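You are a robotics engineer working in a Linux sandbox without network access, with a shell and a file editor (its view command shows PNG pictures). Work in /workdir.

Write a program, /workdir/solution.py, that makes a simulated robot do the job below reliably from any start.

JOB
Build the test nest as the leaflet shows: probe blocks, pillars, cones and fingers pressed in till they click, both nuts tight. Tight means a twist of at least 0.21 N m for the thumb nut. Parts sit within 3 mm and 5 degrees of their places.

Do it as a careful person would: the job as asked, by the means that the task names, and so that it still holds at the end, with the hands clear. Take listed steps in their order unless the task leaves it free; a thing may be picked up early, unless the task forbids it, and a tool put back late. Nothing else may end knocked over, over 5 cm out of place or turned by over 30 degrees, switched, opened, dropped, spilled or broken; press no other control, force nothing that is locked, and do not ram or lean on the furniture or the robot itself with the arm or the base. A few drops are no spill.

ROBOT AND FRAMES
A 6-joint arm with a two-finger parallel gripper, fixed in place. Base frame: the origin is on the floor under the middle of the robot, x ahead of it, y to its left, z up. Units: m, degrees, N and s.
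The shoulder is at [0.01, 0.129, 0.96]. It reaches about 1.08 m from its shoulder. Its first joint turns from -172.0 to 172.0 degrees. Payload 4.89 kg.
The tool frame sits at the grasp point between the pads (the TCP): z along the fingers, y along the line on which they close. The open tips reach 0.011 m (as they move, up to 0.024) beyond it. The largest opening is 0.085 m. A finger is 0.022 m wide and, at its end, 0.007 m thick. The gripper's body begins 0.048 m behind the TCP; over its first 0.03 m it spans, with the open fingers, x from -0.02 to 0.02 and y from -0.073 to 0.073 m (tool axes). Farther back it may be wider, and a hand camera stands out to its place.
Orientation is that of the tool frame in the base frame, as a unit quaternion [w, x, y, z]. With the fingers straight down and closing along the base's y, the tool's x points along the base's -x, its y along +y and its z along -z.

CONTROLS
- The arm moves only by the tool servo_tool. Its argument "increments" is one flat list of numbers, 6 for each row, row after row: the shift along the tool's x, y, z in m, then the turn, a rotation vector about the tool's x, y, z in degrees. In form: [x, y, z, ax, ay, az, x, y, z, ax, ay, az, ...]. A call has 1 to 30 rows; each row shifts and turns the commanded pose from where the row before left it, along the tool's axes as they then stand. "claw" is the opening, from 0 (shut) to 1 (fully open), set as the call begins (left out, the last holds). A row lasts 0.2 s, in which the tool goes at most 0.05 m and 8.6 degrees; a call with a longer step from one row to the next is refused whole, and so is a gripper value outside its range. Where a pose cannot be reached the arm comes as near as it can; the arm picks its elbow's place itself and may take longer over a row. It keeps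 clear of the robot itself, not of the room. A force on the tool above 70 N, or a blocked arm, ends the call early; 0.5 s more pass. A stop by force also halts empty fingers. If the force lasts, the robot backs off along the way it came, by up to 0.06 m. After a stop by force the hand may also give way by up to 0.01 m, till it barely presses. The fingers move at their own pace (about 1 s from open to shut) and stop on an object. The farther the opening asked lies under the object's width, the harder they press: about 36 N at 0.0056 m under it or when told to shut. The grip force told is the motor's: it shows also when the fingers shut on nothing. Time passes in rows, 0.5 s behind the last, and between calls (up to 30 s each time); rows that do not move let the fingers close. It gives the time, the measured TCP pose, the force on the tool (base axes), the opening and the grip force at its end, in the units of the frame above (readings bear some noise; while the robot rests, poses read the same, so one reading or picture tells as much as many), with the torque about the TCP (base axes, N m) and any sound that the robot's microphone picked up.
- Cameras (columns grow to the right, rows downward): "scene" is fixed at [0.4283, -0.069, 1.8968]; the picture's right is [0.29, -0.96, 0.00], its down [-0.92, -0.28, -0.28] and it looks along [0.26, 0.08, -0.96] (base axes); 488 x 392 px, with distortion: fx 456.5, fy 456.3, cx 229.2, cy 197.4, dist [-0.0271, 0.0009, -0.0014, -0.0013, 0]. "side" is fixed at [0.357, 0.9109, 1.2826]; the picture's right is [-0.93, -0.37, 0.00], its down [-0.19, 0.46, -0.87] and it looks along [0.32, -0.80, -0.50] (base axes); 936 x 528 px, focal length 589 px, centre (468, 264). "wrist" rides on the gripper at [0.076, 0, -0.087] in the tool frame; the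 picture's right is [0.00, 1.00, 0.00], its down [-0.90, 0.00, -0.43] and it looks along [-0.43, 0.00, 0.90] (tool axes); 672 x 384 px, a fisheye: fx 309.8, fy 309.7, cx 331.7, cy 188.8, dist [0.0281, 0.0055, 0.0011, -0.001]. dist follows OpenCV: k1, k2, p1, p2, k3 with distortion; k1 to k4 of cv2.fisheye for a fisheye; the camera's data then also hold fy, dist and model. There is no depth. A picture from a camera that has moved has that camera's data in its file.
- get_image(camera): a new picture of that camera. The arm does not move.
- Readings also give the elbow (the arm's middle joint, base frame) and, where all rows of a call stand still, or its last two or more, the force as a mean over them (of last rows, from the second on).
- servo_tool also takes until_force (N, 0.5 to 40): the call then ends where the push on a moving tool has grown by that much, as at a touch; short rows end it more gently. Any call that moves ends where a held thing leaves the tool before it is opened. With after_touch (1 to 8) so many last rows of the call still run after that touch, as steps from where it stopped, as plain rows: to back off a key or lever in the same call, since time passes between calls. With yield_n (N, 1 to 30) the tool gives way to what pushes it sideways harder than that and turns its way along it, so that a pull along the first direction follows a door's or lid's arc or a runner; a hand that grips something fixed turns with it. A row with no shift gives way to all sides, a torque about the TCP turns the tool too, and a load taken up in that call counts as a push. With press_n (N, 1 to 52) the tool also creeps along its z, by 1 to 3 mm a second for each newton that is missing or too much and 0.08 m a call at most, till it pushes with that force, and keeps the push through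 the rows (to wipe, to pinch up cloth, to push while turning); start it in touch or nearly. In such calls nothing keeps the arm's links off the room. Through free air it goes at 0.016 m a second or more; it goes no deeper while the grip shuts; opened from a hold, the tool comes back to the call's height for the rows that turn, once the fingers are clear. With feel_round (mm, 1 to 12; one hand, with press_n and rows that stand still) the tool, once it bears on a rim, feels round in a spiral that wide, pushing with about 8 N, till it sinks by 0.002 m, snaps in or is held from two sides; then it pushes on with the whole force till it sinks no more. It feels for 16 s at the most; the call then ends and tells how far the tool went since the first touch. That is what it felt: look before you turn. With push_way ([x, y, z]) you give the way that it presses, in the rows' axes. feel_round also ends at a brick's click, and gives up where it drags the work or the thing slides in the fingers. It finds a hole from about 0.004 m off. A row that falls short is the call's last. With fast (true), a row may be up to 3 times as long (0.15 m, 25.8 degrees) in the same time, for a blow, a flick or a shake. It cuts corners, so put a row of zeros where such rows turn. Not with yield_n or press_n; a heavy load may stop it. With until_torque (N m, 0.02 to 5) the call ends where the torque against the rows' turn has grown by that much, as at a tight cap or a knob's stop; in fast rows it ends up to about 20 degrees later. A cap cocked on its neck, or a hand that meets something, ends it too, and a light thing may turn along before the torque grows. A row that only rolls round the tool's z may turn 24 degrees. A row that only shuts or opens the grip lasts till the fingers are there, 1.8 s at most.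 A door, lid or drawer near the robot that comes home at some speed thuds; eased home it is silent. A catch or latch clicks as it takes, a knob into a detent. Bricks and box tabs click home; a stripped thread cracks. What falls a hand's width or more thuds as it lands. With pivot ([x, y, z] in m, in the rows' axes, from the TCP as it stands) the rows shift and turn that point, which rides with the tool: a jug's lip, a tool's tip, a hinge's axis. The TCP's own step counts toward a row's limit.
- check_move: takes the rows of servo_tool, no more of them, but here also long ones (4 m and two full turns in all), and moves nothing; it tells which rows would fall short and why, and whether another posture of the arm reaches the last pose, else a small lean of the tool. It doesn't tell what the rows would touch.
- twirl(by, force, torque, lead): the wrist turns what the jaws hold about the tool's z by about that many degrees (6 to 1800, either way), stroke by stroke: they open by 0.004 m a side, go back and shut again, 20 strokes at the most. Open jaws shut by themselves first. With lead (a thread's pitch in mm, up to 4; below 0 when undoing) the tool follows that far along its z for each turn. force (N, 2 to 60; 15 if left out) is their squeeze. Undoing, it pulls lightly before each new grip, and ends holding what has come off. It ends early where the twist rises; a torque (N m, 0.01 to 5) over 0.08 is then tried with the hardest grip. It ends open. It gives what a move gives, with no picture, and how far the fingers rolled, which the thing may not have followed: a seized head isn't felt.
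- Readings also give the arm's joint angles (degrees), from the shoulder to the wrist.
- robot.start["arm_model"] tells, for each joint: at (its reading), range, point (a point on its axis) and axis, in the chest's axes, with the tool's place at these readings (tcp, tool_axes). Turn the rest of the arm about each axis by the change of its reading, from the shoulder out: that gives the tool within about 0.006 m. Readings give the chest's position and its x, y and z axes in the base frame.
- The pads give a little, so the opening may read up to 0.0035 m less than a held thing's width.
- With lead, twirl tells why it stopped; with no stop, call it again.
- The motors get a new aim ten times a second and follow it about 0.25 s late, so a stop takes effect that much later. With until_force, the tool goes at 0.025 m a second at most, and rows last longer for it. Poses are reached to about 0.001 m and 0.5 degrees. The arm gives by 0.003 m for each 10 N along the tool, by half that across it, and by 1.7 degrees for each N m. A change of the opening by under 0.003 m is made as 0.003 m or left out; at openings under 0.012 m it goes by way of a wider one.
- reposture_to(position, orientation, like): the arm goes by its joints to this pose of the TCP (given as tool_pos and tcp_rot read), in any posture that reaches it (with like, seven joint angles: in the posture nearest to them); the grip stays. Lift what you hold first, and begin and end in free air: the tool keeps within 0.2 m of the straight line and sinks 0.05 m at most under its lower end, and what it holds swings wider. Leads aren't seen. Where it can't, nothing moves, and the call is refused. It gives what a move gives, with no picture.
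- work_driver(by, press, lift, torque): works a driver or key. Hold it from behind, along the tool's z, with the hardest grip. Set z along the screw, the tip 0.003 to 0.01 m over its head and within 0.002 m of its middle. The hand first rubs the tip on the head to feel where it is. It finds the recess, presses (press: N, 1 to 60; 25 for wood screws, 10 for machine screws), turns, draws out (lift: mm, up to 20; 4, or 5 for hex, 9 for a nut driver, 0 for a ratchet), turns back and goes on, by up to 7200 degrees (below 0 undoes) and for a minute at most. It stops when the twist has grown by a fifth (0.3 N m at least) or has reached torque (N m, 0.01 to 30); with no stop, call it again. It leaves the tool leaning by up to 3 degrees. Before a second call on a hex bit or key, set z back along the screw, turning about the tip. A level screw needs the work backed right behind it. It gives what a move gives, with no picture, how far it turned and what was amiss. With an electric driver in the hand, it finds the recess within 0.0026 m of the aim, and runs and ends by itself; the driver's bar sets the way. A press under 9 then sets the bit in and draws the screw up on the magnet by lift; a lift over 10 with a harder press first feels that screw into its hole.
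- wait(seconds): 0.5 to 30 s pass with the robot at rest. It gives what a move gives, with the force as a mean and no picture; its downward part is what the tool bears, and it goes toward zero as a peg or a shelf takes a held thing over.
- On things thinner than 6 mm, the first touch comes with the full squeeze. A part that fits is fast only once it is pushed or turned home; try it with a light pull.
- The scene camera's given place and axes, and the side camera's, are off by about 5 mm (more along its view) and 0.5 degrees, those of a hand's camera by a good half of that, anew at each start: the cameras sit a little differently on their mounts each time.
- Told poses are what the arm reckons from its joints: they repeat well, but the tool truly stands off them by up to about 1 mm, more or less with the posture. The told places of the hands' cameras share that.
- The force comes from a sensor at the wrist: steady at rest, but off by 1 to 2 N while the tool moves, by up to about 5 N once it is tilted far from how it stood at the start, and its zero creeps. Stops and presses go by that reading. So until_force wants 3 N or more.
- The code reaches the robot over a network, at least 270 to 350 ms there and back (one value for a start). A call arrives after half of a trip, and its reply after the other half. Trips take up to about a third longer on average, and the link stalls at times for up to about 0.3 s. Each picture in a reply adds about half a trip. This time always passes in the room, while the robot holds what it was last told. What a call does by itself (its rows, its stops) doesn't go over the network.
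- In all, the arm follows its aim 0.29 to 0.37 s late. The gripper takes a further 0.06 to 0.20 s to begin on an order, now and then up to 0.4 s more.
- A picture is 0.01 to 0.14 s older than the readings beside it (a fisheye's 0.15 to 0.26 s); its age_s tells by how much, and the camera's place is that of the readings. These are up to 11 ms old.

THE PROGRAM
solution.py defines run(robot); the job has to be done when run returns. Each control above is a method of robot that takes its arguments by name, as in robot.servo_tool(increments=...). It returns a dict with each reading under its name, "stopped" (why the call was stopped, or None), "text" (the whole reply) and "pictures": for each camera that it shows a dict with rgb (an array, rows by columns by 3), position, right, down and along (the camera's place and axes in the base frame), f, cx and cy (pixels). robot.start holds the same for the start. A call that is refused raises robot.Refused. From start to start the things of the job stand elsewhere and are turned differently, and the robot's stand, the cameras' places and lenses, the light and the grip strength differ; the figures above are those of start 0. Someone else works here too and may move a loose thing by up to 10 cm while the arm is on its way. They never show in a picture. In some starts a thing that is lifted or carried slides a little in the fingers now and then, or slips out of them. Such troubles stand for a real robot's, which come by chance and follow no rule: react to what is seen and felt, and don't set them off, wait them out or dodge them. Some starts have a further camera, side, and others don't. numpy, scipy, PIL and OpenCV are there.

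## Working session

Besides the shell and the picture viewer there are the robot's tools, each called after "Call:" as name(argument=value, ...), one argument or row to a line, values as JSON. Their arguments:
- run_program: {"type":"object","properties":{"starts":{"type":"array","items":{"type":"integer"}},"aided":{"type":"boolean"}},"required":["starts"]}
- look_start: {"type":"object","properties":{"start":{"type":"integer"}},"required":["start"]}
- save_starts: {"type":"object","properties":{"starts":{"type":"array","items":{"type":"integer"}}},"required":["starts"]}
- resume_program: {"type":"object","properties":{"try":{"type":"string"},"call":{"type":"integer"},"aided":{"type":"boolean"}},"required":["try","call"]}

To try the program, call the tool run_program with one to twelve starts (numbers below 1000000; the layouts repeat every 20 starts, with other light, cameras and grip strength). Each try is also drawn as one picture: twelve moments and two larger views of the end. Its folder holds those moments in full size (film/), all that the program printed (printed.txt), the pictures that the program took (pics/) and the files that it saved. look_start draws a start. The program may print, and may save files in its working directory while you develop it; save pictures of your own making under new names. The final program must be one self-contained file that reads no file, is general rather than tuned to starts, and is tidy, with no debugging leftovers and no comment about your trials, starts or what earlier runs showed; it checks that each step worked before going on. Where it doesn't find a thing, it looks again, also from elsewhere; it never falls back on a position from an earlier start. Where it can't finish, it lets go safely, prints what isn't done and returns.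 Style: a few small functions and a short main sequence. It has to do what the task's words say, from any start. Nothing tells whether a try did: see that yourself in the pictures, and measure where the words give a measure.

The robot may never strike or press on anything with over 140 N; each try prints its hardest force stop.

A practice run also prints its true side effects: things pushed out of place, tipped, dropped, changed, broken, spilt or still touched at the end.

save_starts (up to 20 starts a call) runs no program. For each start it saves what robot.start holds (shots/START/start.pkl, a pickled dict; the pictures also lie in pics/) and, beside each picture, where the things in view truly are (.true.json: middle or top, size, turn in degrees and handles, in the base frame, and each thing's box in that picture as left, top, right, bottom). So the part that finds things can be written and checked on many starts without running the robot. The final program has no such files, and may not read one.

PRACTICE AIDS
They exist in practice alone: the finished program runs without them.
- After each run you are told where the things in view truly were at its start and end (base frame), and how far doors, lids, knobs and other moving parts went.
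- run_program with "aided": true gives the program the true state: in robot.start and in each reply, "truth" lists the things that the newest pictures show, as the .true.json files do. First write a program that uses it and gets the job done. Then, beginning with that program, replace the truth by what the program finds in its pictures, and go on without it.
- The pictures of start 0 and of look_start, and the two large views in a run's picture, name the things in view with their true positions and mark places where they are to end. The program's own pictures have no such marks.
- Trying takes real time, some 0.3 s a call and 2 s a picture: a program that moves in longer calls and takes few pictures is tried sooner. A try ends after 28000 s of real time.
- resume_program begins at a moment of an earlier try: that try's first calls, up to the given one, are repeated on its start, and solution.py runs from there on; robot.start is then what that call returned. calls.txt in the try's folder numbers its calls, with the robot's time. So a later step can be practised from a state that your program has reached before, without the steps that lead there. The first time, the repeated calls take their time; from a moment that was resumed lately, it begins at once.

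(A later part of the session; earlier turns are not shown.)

View /workdir/v/m0.jpg

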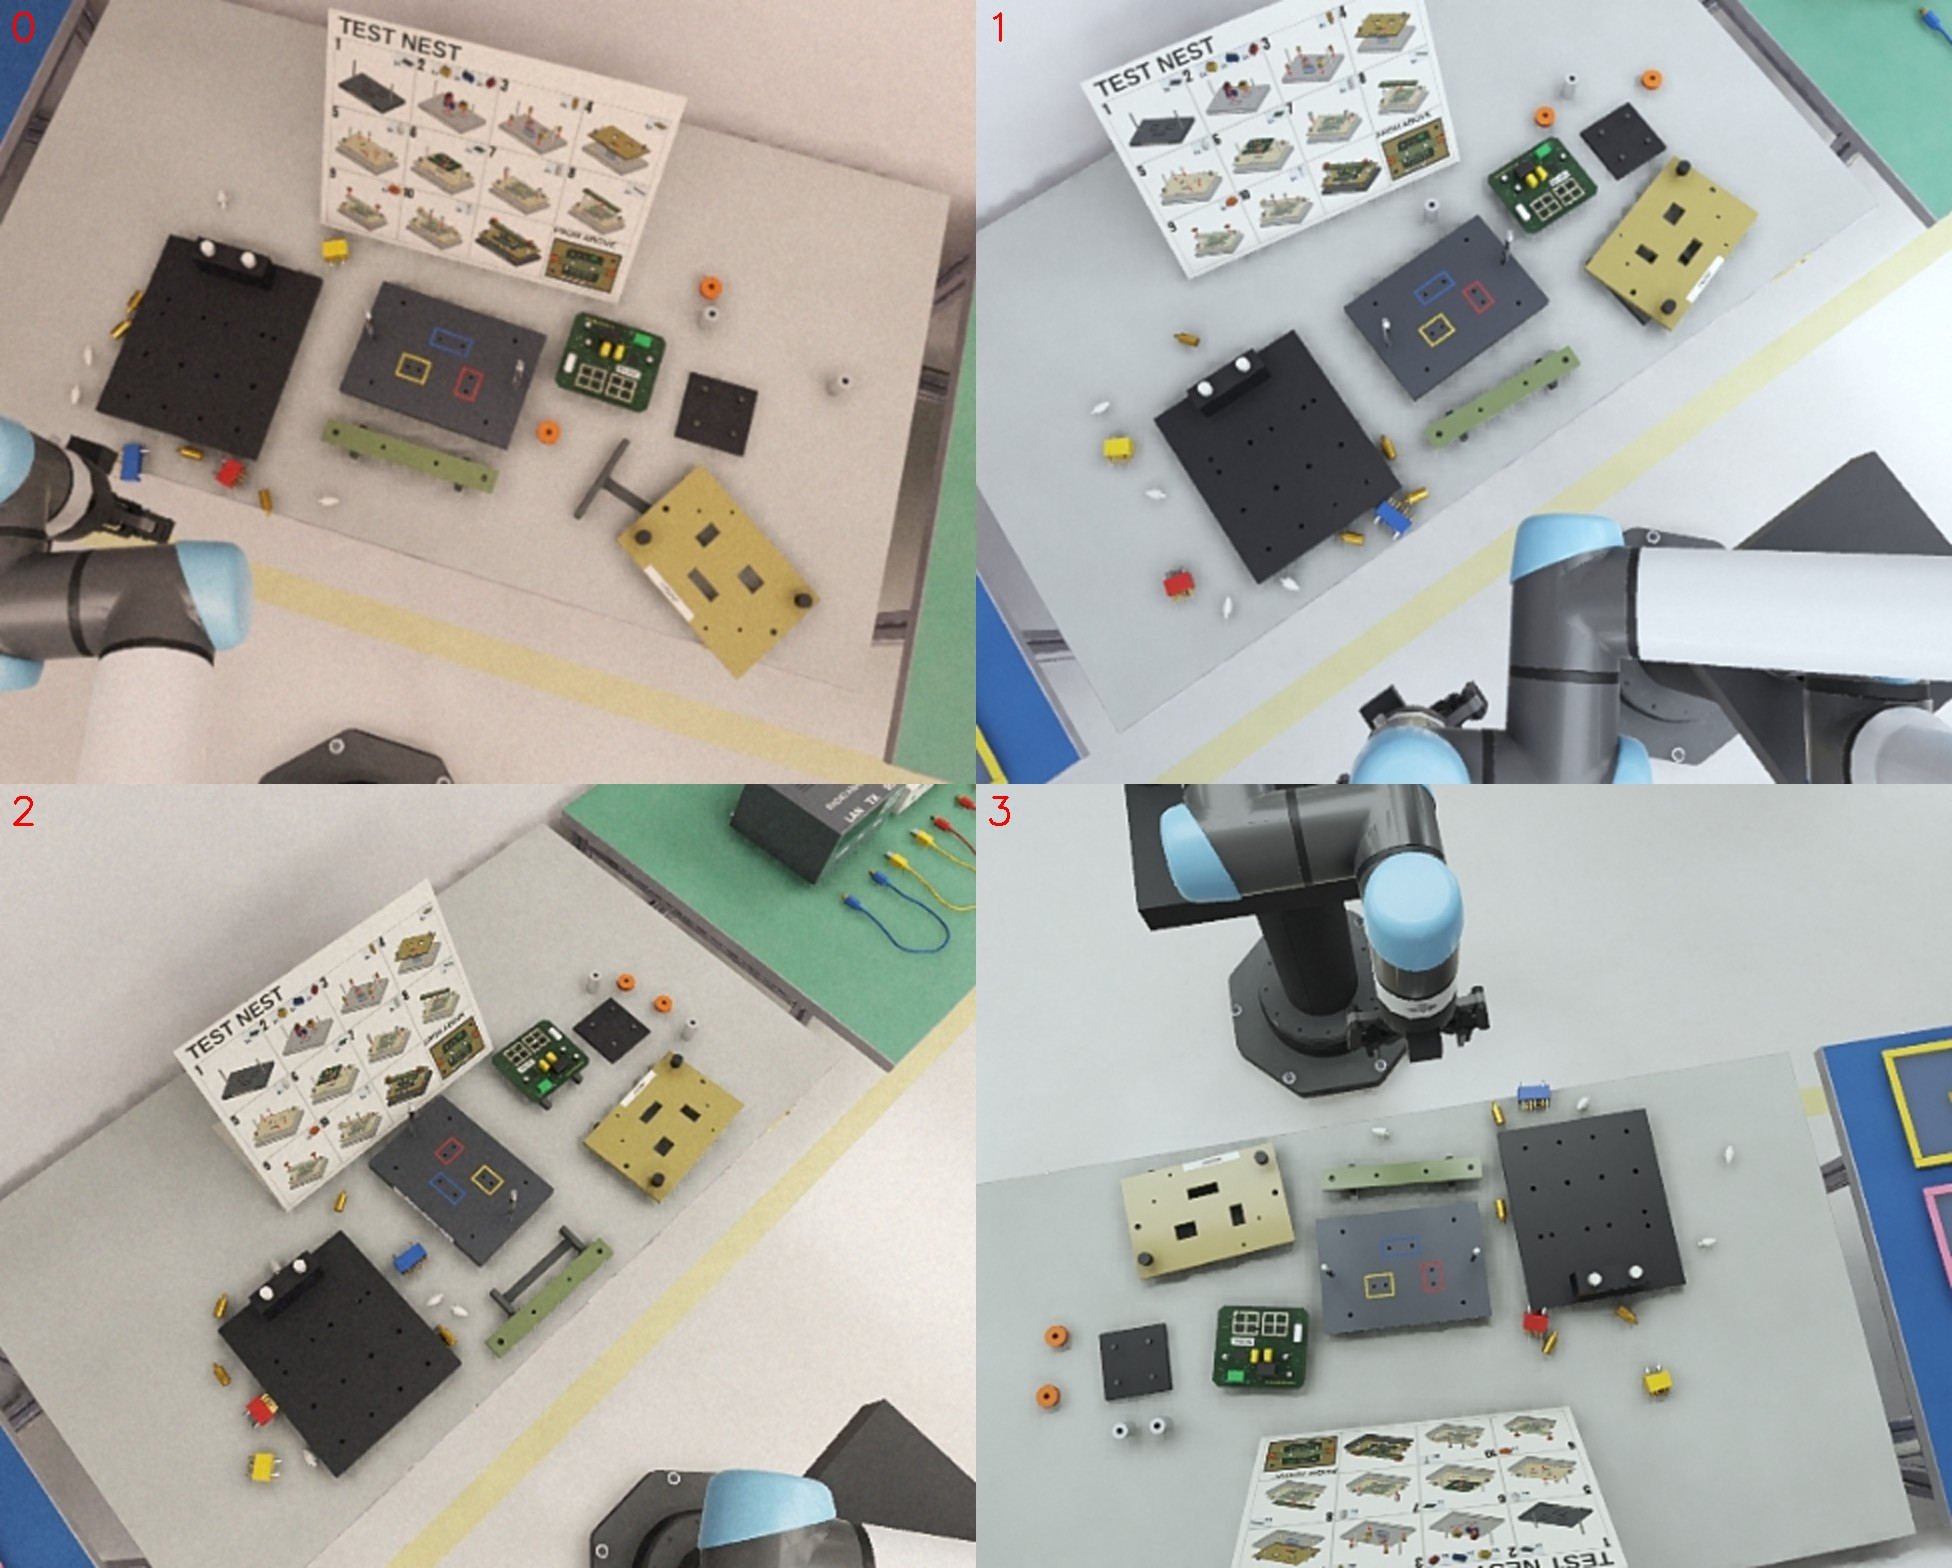

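View /workdir/v/m1.jpg

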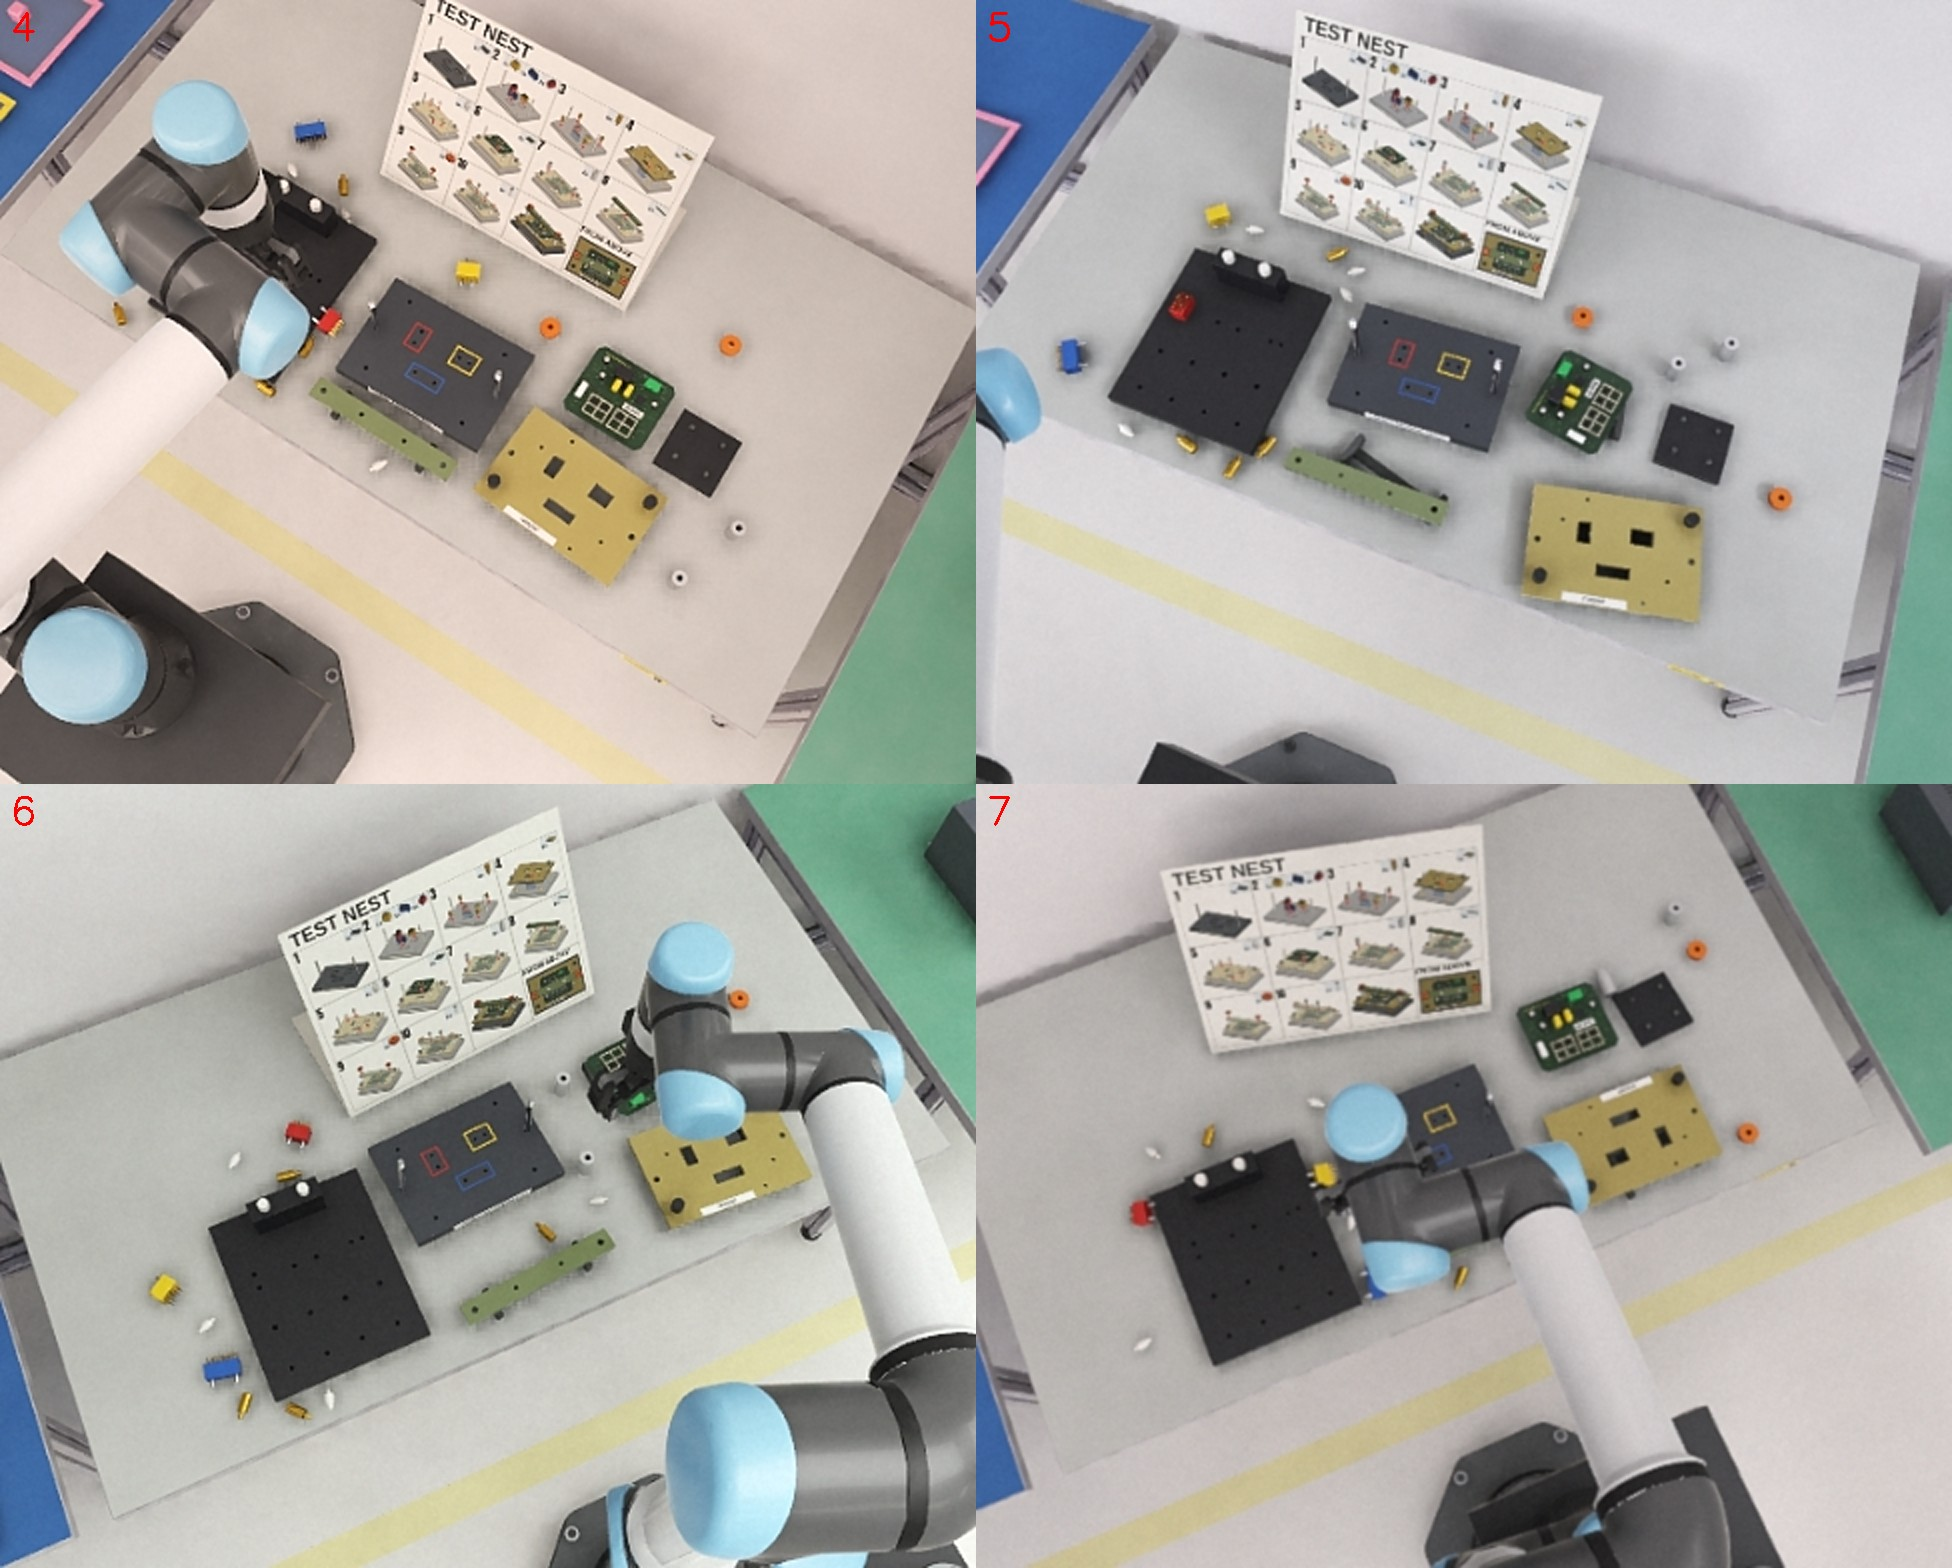

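View /workdir/v/m2.jpg

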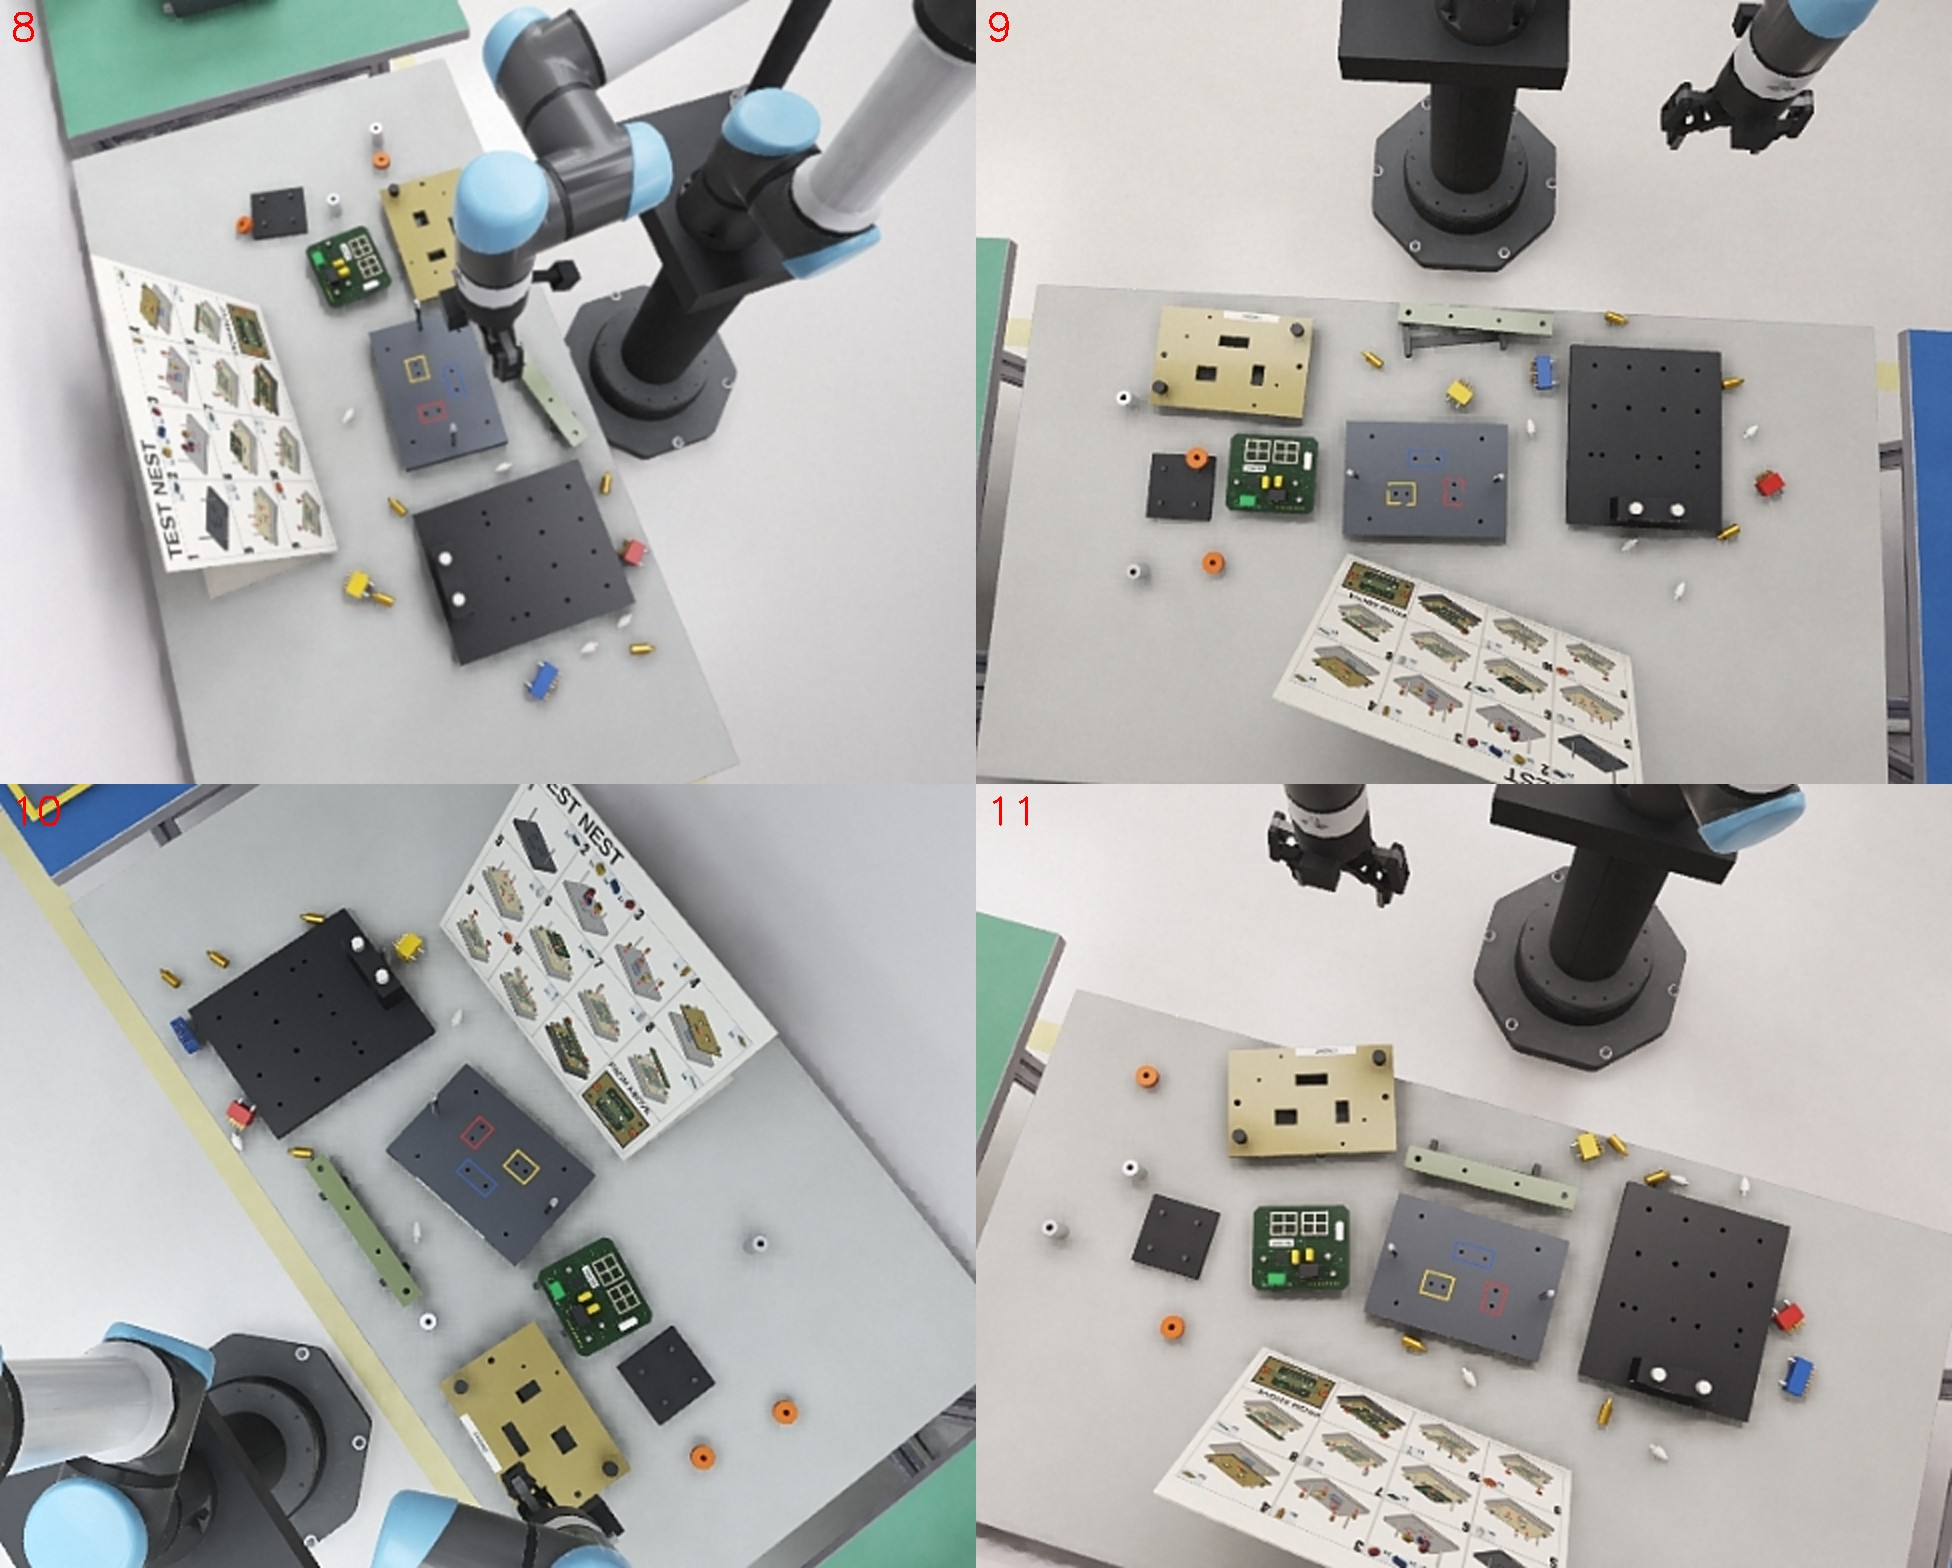

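View /workdir/v/m3.jpg

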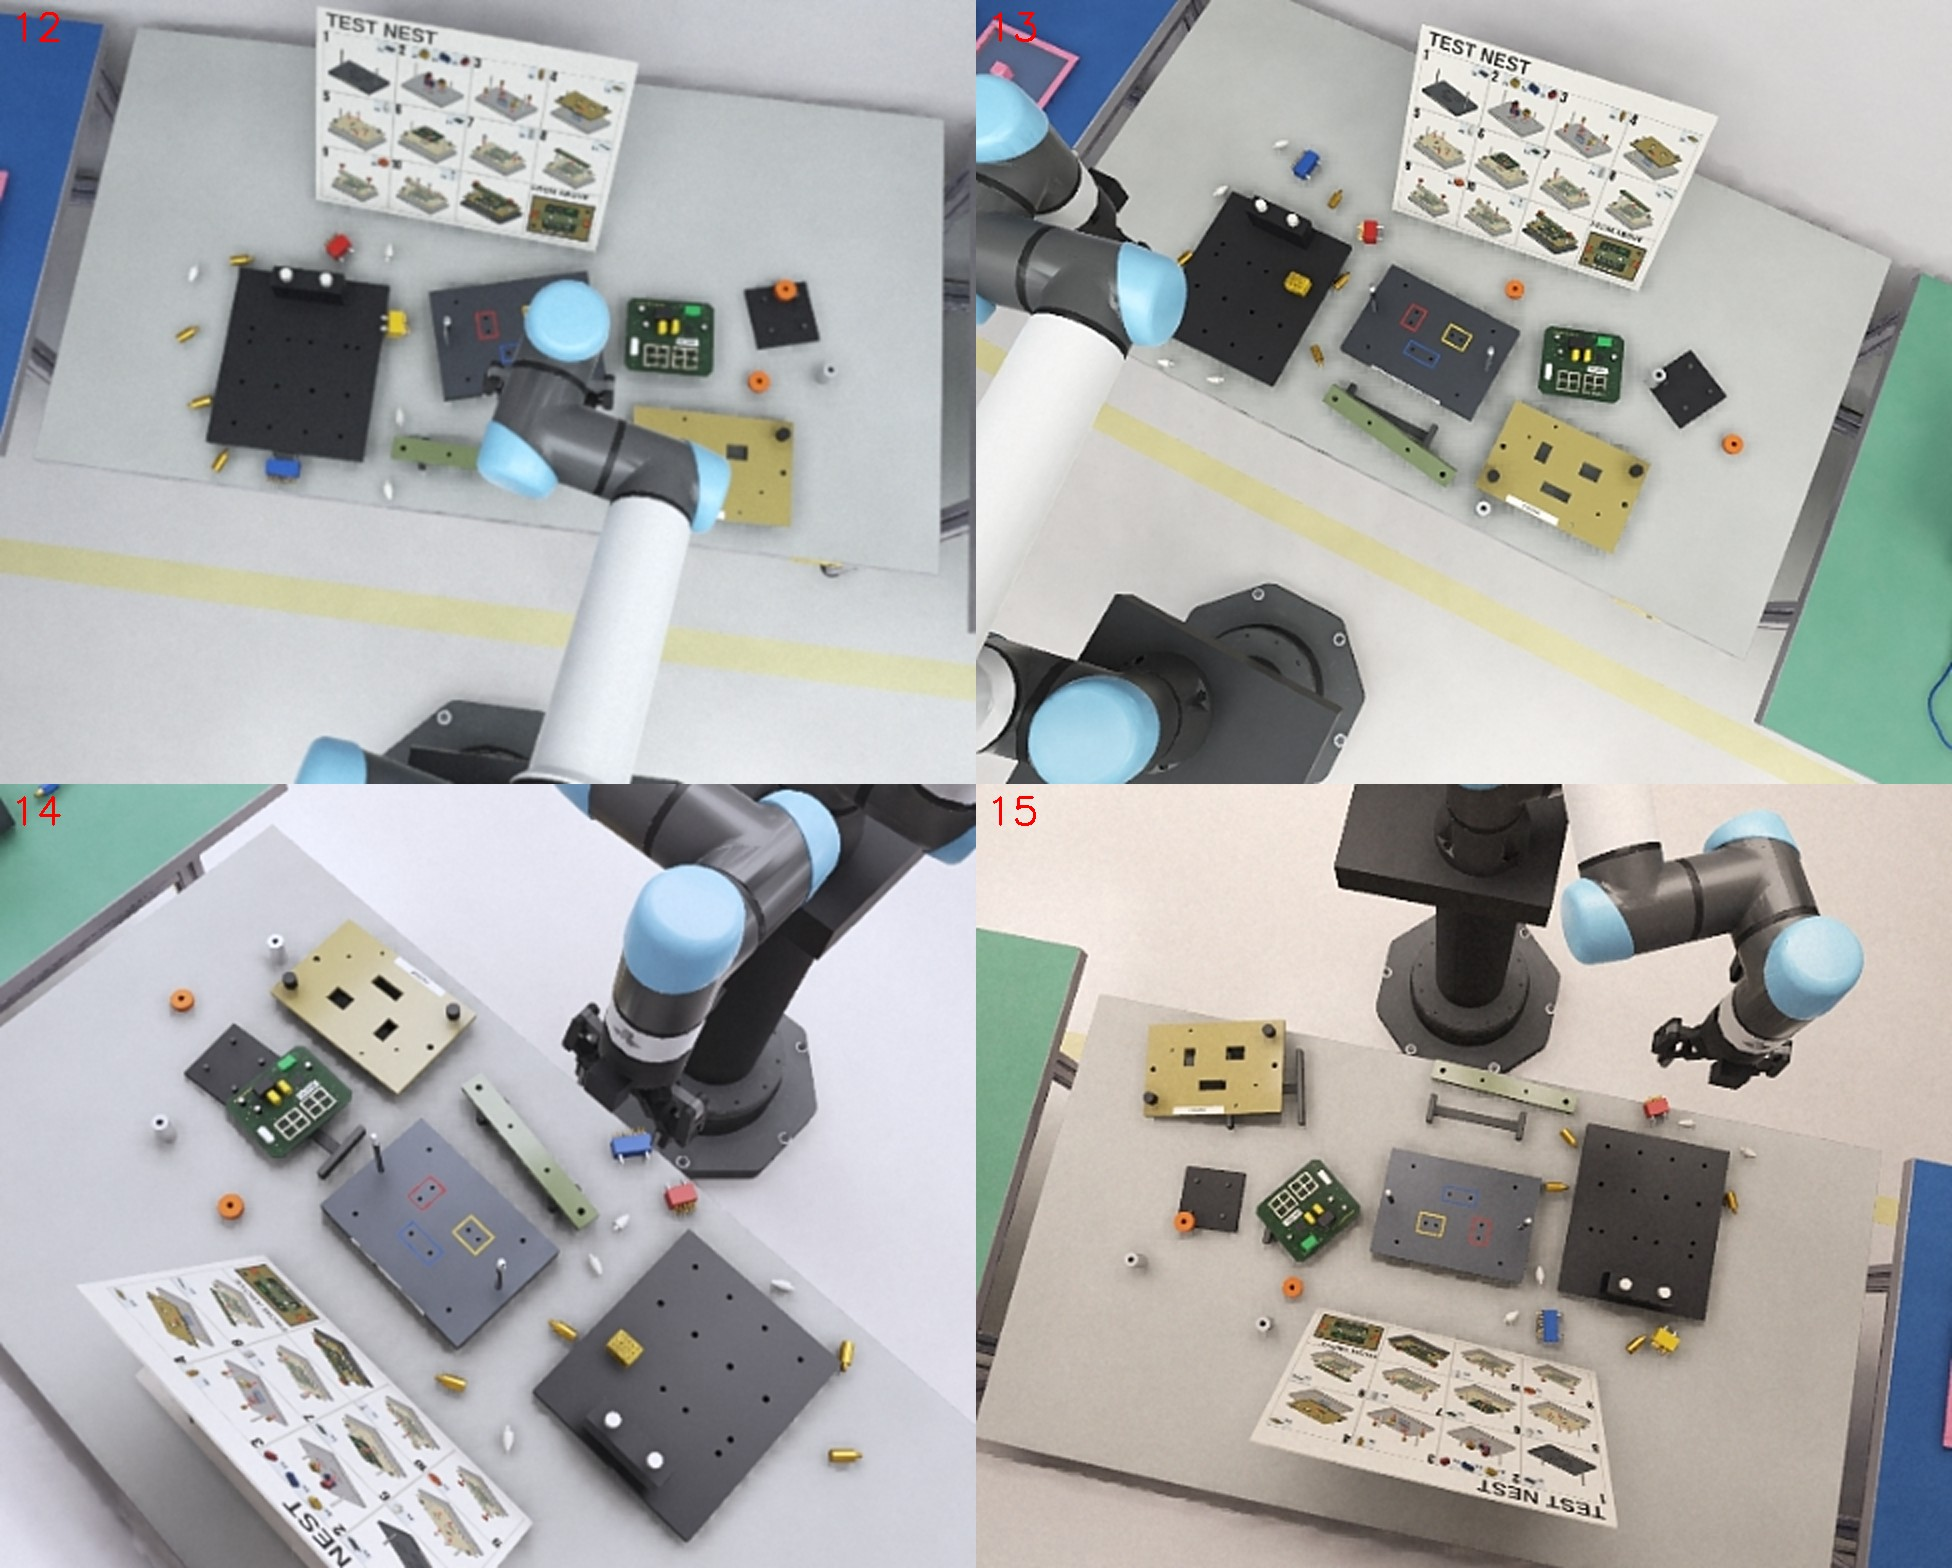

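View /workdir/v/m4.jpg

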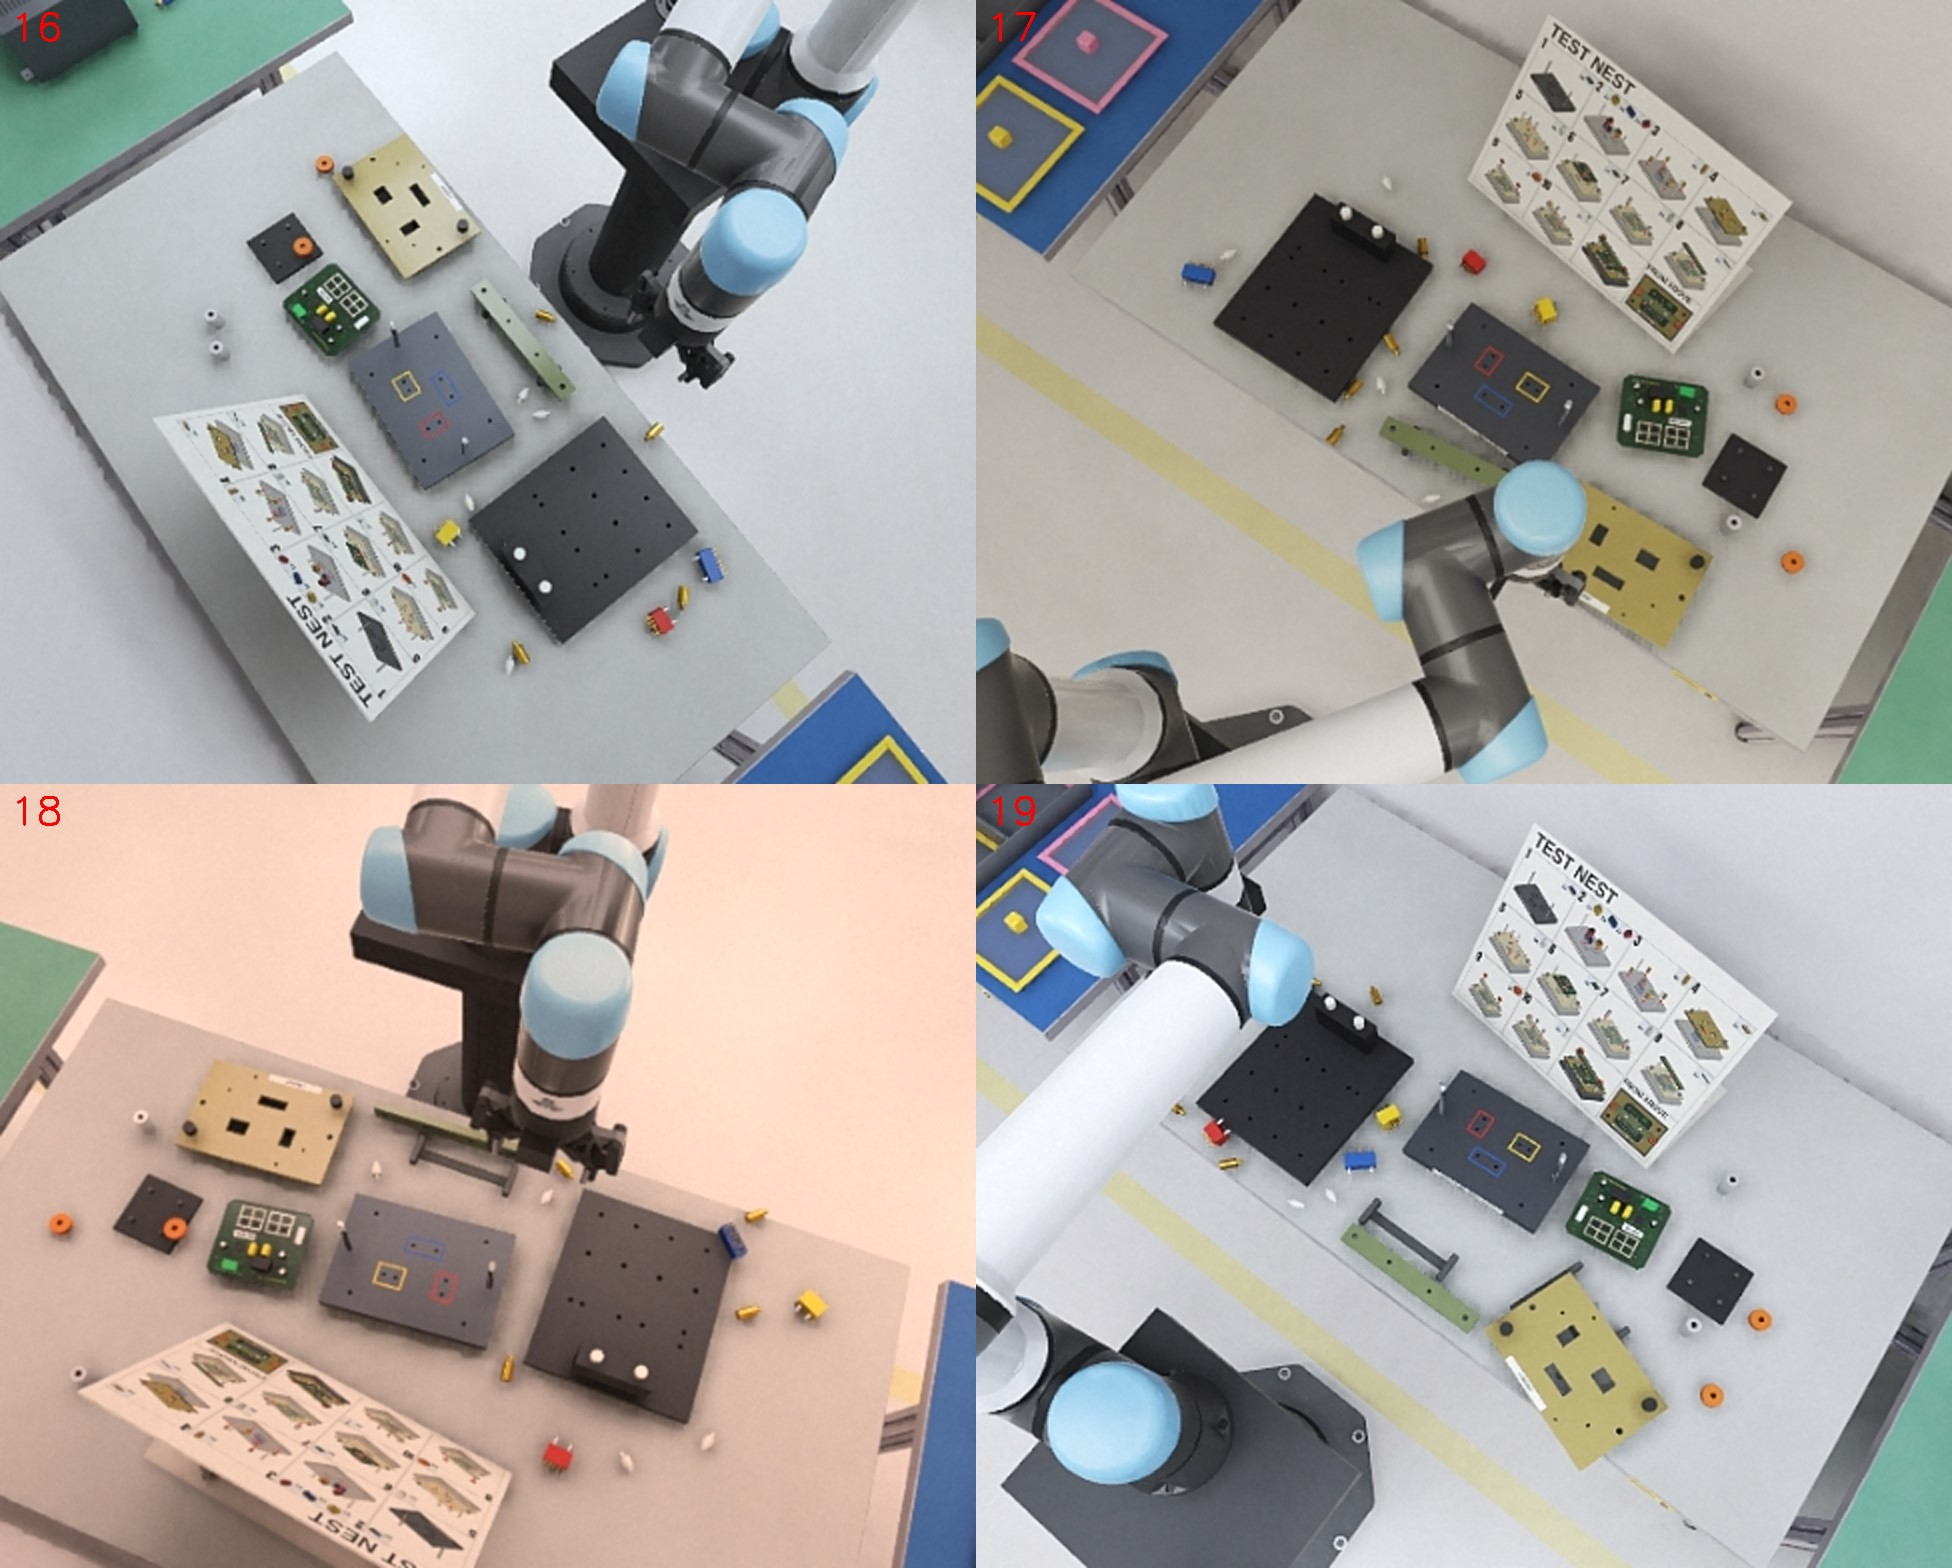

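```bash
cd /workdir; python3 - <<'E'
import json,pickle
for s in range(20):
    d=json.load(open(f'shots/{s}/pics/000_scene.true.json'))
    names={}
    for c in ['scene','wrist','side']:
        d=json.load(open(f'shots/{s}/pics/000_{c}.true.json'))
        for t in d['things']:
            names[(t['name'],tuple(t['centre']))]=t
    st=pickle.load(open(f'shots/{s}/start.pkl','rb'))
    o=f"{s} tcp{st['tool_pos']} ch{st['chest position']} "
    for k,t in sorted(names.items()):
        n=t['name']
        if n in('nest base','carrier plate','press bar','reference board'):
            o+=f"| {n[:4]} {t['centre']} {t['yaw']:.0f} t{t['tilt']} "
        elif (n=='spacer sleeve' and t['tilt']!=0) or (n!='spacer sleeve' and t['tilt']!=90):
            o+=f"| !{n[:9]} t{t['tilt']} "
    print(o)
E
```

```text
0 tcp[0.4507, 0.2958, 0.9949] ch[-0.0001, -0.0, 0.96] | carr [0.613, -0.346, 0.765] -123 t5 | nest [0.768, 0.058, 0.8] 87 t0 | pres [0.636, 0.062, 0.762] -90 t0 | refe [0.833, -0.15, 0.764] -92 t0 
1 tcp[0.2384, 0.4386, 1.0149] ch[0.0, 0.0, 0.9601] | carr [0.542, -0.202, 0.771] -73 t0 | nest [0.645, 0.11, 0.8] 92 t0 | pres [0.495, 0.125, 0.762] -94 t0 | refe [0.715, -0.105, 0.764] -90 t0 
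2 tcp[0.2875, 0.3398, 1.0771] ch[-0.0, -0.0001, 0.9601] | carr [0.632, -0.325, 0.771] 95 t0 | nest [0.779, -0.034, 0.8] -176 t0 | pres [0.56, -0.007, 0.746] 90 t0 | refe [0.842, -0.265, 0.764] 88 t0 
3 tcp[0.542, 0.1424, 1.0734] ch[-0.0002, 0.0, 0.96] | carr [0.619, -0.174, 0.771] -85 t0 | nest [0.745, 0.083, 0.8] -93 t0 | pres [0.614, 0.103, 0.762] -95 t0 | !red probe t108 | refe [0.819, -0.125, 0.764] -102 t0 
4 tcp[0.5171, 0.0871, 1.0917] ch[0.0, 0.0001, 0.9599] | carr [0.56, -0.334, 0.771] -93 t0 | nest [0.621, -0.077, 0.8] -88 t0 | pres [0.5, -0.07, 0.762] -90 t0 | !red probe t112 | refe [0.716, -0.32, 0.764] -91 t0 
5 tcp[0.3425, 0.4308, 0.9883] ch[0.0001, -0.0001, 0.96] | carr [0.573, -0.29, 0.771] -78 t0 | nest [0.717, 0.026, 0.8] -86 t0 | pres [0.539, 0.039, 0.755] -90 t5 | !red probe t0 | refe [0.757, -0.186, 0.764] -10 t0 
6 tcp[0.5656, -0.0674, 1.0248] ch[-0.0001, 0.0002, 0.96] | carr [0.537, -0.222, 0.771] -94 t0 | nest [0.681, 0.105, 0.8] -86 t0 | pres [0.484, 0.088, 0.762] -85 t0 | refe [0.709, -0.184, 0.766] 95 t1 
7 tcp[0.5545, 0.0826, 0.9905] ch[0.0, 0.0, 0.96] | carr [0.544, -0.299, 0.771] 88 t0 | nest [0.655, -0.02, 0.8] -90 t0 | pres [0.5, -0.02, 0.762] -90 t0 | !red probe t111 | refe [0.734, -0.285, 0.764] -91 t0 | !spacer sl t90 | !yellow pr t105 
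8 tcp[0.5317, 0.1753, 1.022] ch[0.0002, 0.0, 0.96] | carr [0.5, -0.131, 0.771] -90 t0 | nest [0.589, 0.123, 0.8] -93 t0 | pres [0.443, 0.17, 0.762] -75 t0 | refe [0.661, -0.122, 0.764] -84 t0 
9 tcp[0.4046, 0.2564, 1.0601] ch[0.0, 0.0001, 0.9601] | carr [0.627, -0.34, 0.771] -92 t0 | nest [0.781, -0.052, 0.8] -88 t0 | pres [0.546, 0.008, 0.758] -94 t6 | refe [0.785, -0.27, 0.764] -90 t0 
10 tcp[0.4391, -0.2572, 0.9865] ch[0.0001, -0.0, 0.9598] | !blue prob t0 | carr [0.483, -0.2, 0.771] -92 t0 | nest [0.638, 0.106, 0.8] -78 t0 | pres [0.45, 0.13, 0.762] -90 t0 | !red probe t109 | refe [0.644, -0.115, 0.764] 82 t0 
11 tcp[0.451, -0.3227, 1.003] ch[0.0, 0.0001, 0.96] | carr [0.638, -0.332, 0.771] -71 t0 | nest [0.805, -0.07, 0.8] -90 t0 | pres [0.674, -0.076, 0.762] 92 t0 | refe [0.829, -0.286, 0.764] -73 t0 
12 tcp[0.5745, 0.0198, 0.9959] ch[0.0001, -0.0001, 0.9601] | carr [0.578, -0.225, 0.771] -89 t0 | nest [0.734, 0.061, 0.8] -75 t0 | pres [0.546, 0.098, 0.762] -91 t0 | refe [0.758, -0.155, 0.764] -88 t0 | !yellow pr t106 
13 tcp[0.5215, 0.2266, 1.0704] ch[-0.0, -0.0, 0.9599] | carr [0.595, -0.355, 0.771] -90 t0 | nest [0.698, -0.086, 0.8] -93 t0 | pres [0.535, -0.098, 0.761] -99 t28 | refe [0.766, -0.311, 0.764] -72 t0 | !yellow pr t0 
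14 tcp[0.6187, 0.1433, 0.9877] ch[-0.0003, -0.0, 0.96] | carr [0.629, -0.224, 0.771] -86 t0 | nest [0.778, 0.047, 0.8] 89 t0 | pres [0.636, 0.053, 0.762] -99 t0 | refe [0.792, -0.2, 0.763] 178 t6 | !yellow pr t0 
15 tcp[0.444, 0.3364, 1.0033] ch[-0.0001, -0.0001, 0.96] | carr [0.509, -0.332, 0.769] 101 t7 | nest [0.655, 0.08, 0.8] -90 t0 | pres [0.443, 0.113, 0.746] -93 t0 | refe [0.693, -0.138, 0.764] -37 t0 
16 tcp[0.4363, 0.2865, 0.9979] ch[0.0, -0.0, 0.96] | carr [0.508, -0.167, 0.771] -93 t0 | nest [0.67, 0.119, 0.8] -96 t0 | pres [0.5, 0.13, 0.762] -90 t0 | refe [0.708, -0.091, 0.764] -85 t0 
17 tcp[0.5098, -0.1524, 1.0735] ch[-0.0001, 0.0002, 0.9601] | carr [0.65, -0.26, 0.771] -88 t0 | nest [0.778, 0.006, 0.8] -92 t0 | pres [0.646, 0.006, 0.762] -83 t0 | refe [0.868, -0.208, 0.764] -66 t0 
18 tcp[0.5543, 0.2012, 1.0837] ch[0.0001, 0.0002, 0.96] | !blue prob t0 | carr [0.488, -0.209, 0.771] -86 t0 | nest [0.616, 0.078, 0.8] -85 t0 | pres [0.408, 0.042, 0.755] 92 t90 | refe [0.659, -0.136, 0.764] -82 t0 
19 tcp[0.5123, 0.2088, 1.069] ch[0.0, -0.0002, 0.96] | carr [0.439, -0.362, 0.771] -110 t0 | nest [0.639, -0.091, 0.8] -87 t0 | pres [0.407, -0.105, 0.746] -90 t0 | !red probe t110 | refe [0.653, -0.296, 0.764] -83 t0 
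```

```bash
cd /workdir; cat > solution.py <<'E'
import numpy as np, time, pickle
from scipy.spatial.transform import Rotation as Rot

def qR(q): return Rot.from_quat([q[1],q[2],q[3],q[0]]).as_matrix()
def Rz(a): return Rot.from_euler('z',a,degrees=True).as_matrix()
def Ry(a): return Rot.from_euler('y',a,degrees=True).as_matrix()
DOWN=np.diag([-1.,1,-1])
class A:
    def __init__(s,r):
        s.r=r; s.upd(r.start)
    def upd(s,o):
        s.o=o; s.p=np.array(o['tool_pos']); s.R=qR(o['tcp_rot']); return o
    def go(s,p,R,step=0.04,**kw):
        p=np.array(p,float)
        rv=Rot.from_matrix(s.R.T@R).as_rotvec()
        n=int(max(1,np.ceil(np.linalg.norm(p-s.p)/step),np.ceil(np.degrees(np.linalg.norm(rv))/8)))
        rows=[];Rc=s.R.copy();d=(p-s.p)/n
        for i in range(n):
            rows.append(list(Rc.T@d)+list(np.degrees(rv/n))); Rc=Rc@Rot.from_rotvec(rv/n).as_matrix()
        for i in range(0,n,30):
            t=time.time()
            s.upd(s.r.servo_tool(increments=[float(x) for r in rows[i:i+30] for x in r],**kw))
        print('go',p,'err',np.round((s.p-p)*1000,1),np.round(Rot.from_matrix(s.R.T@R).as_rotvec(degrees=True),2),s.o['stopped'],s.o['t'],list(s.o.get('pictures',{})),round(time.time()-t,2),s.o['joint angles'])
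    def look(s,target,dist,yaw,pitch):
        R=Rz(yaw)@Ry(pitch)@DOWN
        cam=np.array(target)-dist*(R@np.array([-0.43,0,0.903]))
        s.go(cam-R@np.array([0.076,0,-0.087]),R)
        t=time.time()
        o=s.r.get_image(camera='wrist'); print(time.time()-t, o.keys())
def run(robot):
    a=A(robot)
    print(robot.start.get('truth'))
    a.go([0.6,0.1,1.05],DOWN)
    print(a.o['text'])
    a.look([1.0,0.06,0.86],0.36,0,-20)
    a.look([1.02,0.14,0.90],0.23,0,-20)
    a.look([1.02,-0.02,0.90],0.23,0,-20)
    a.look([0.96,0.14,0.82],0.23,0,-15)
    a.look([0.96,-0.02,0.82],0.23,0,-15)
    a.look([0.768,0.058,0.76],0.27,0,25)
    a.look([0.833,-0.15,0.76],0.2,0,25)
    a.look([0.613,-0.346,0.76],0.25,0,25)
    a.look([0.7,0.35,0.76],0.3,0,25)
    a.look([0.55,0.3,0.75],0.18,0,0)
    a.look([0.66,0.5,0.75],0.18,0,0)
    print(a.o['text'])
E
```

```text
(no output)
```

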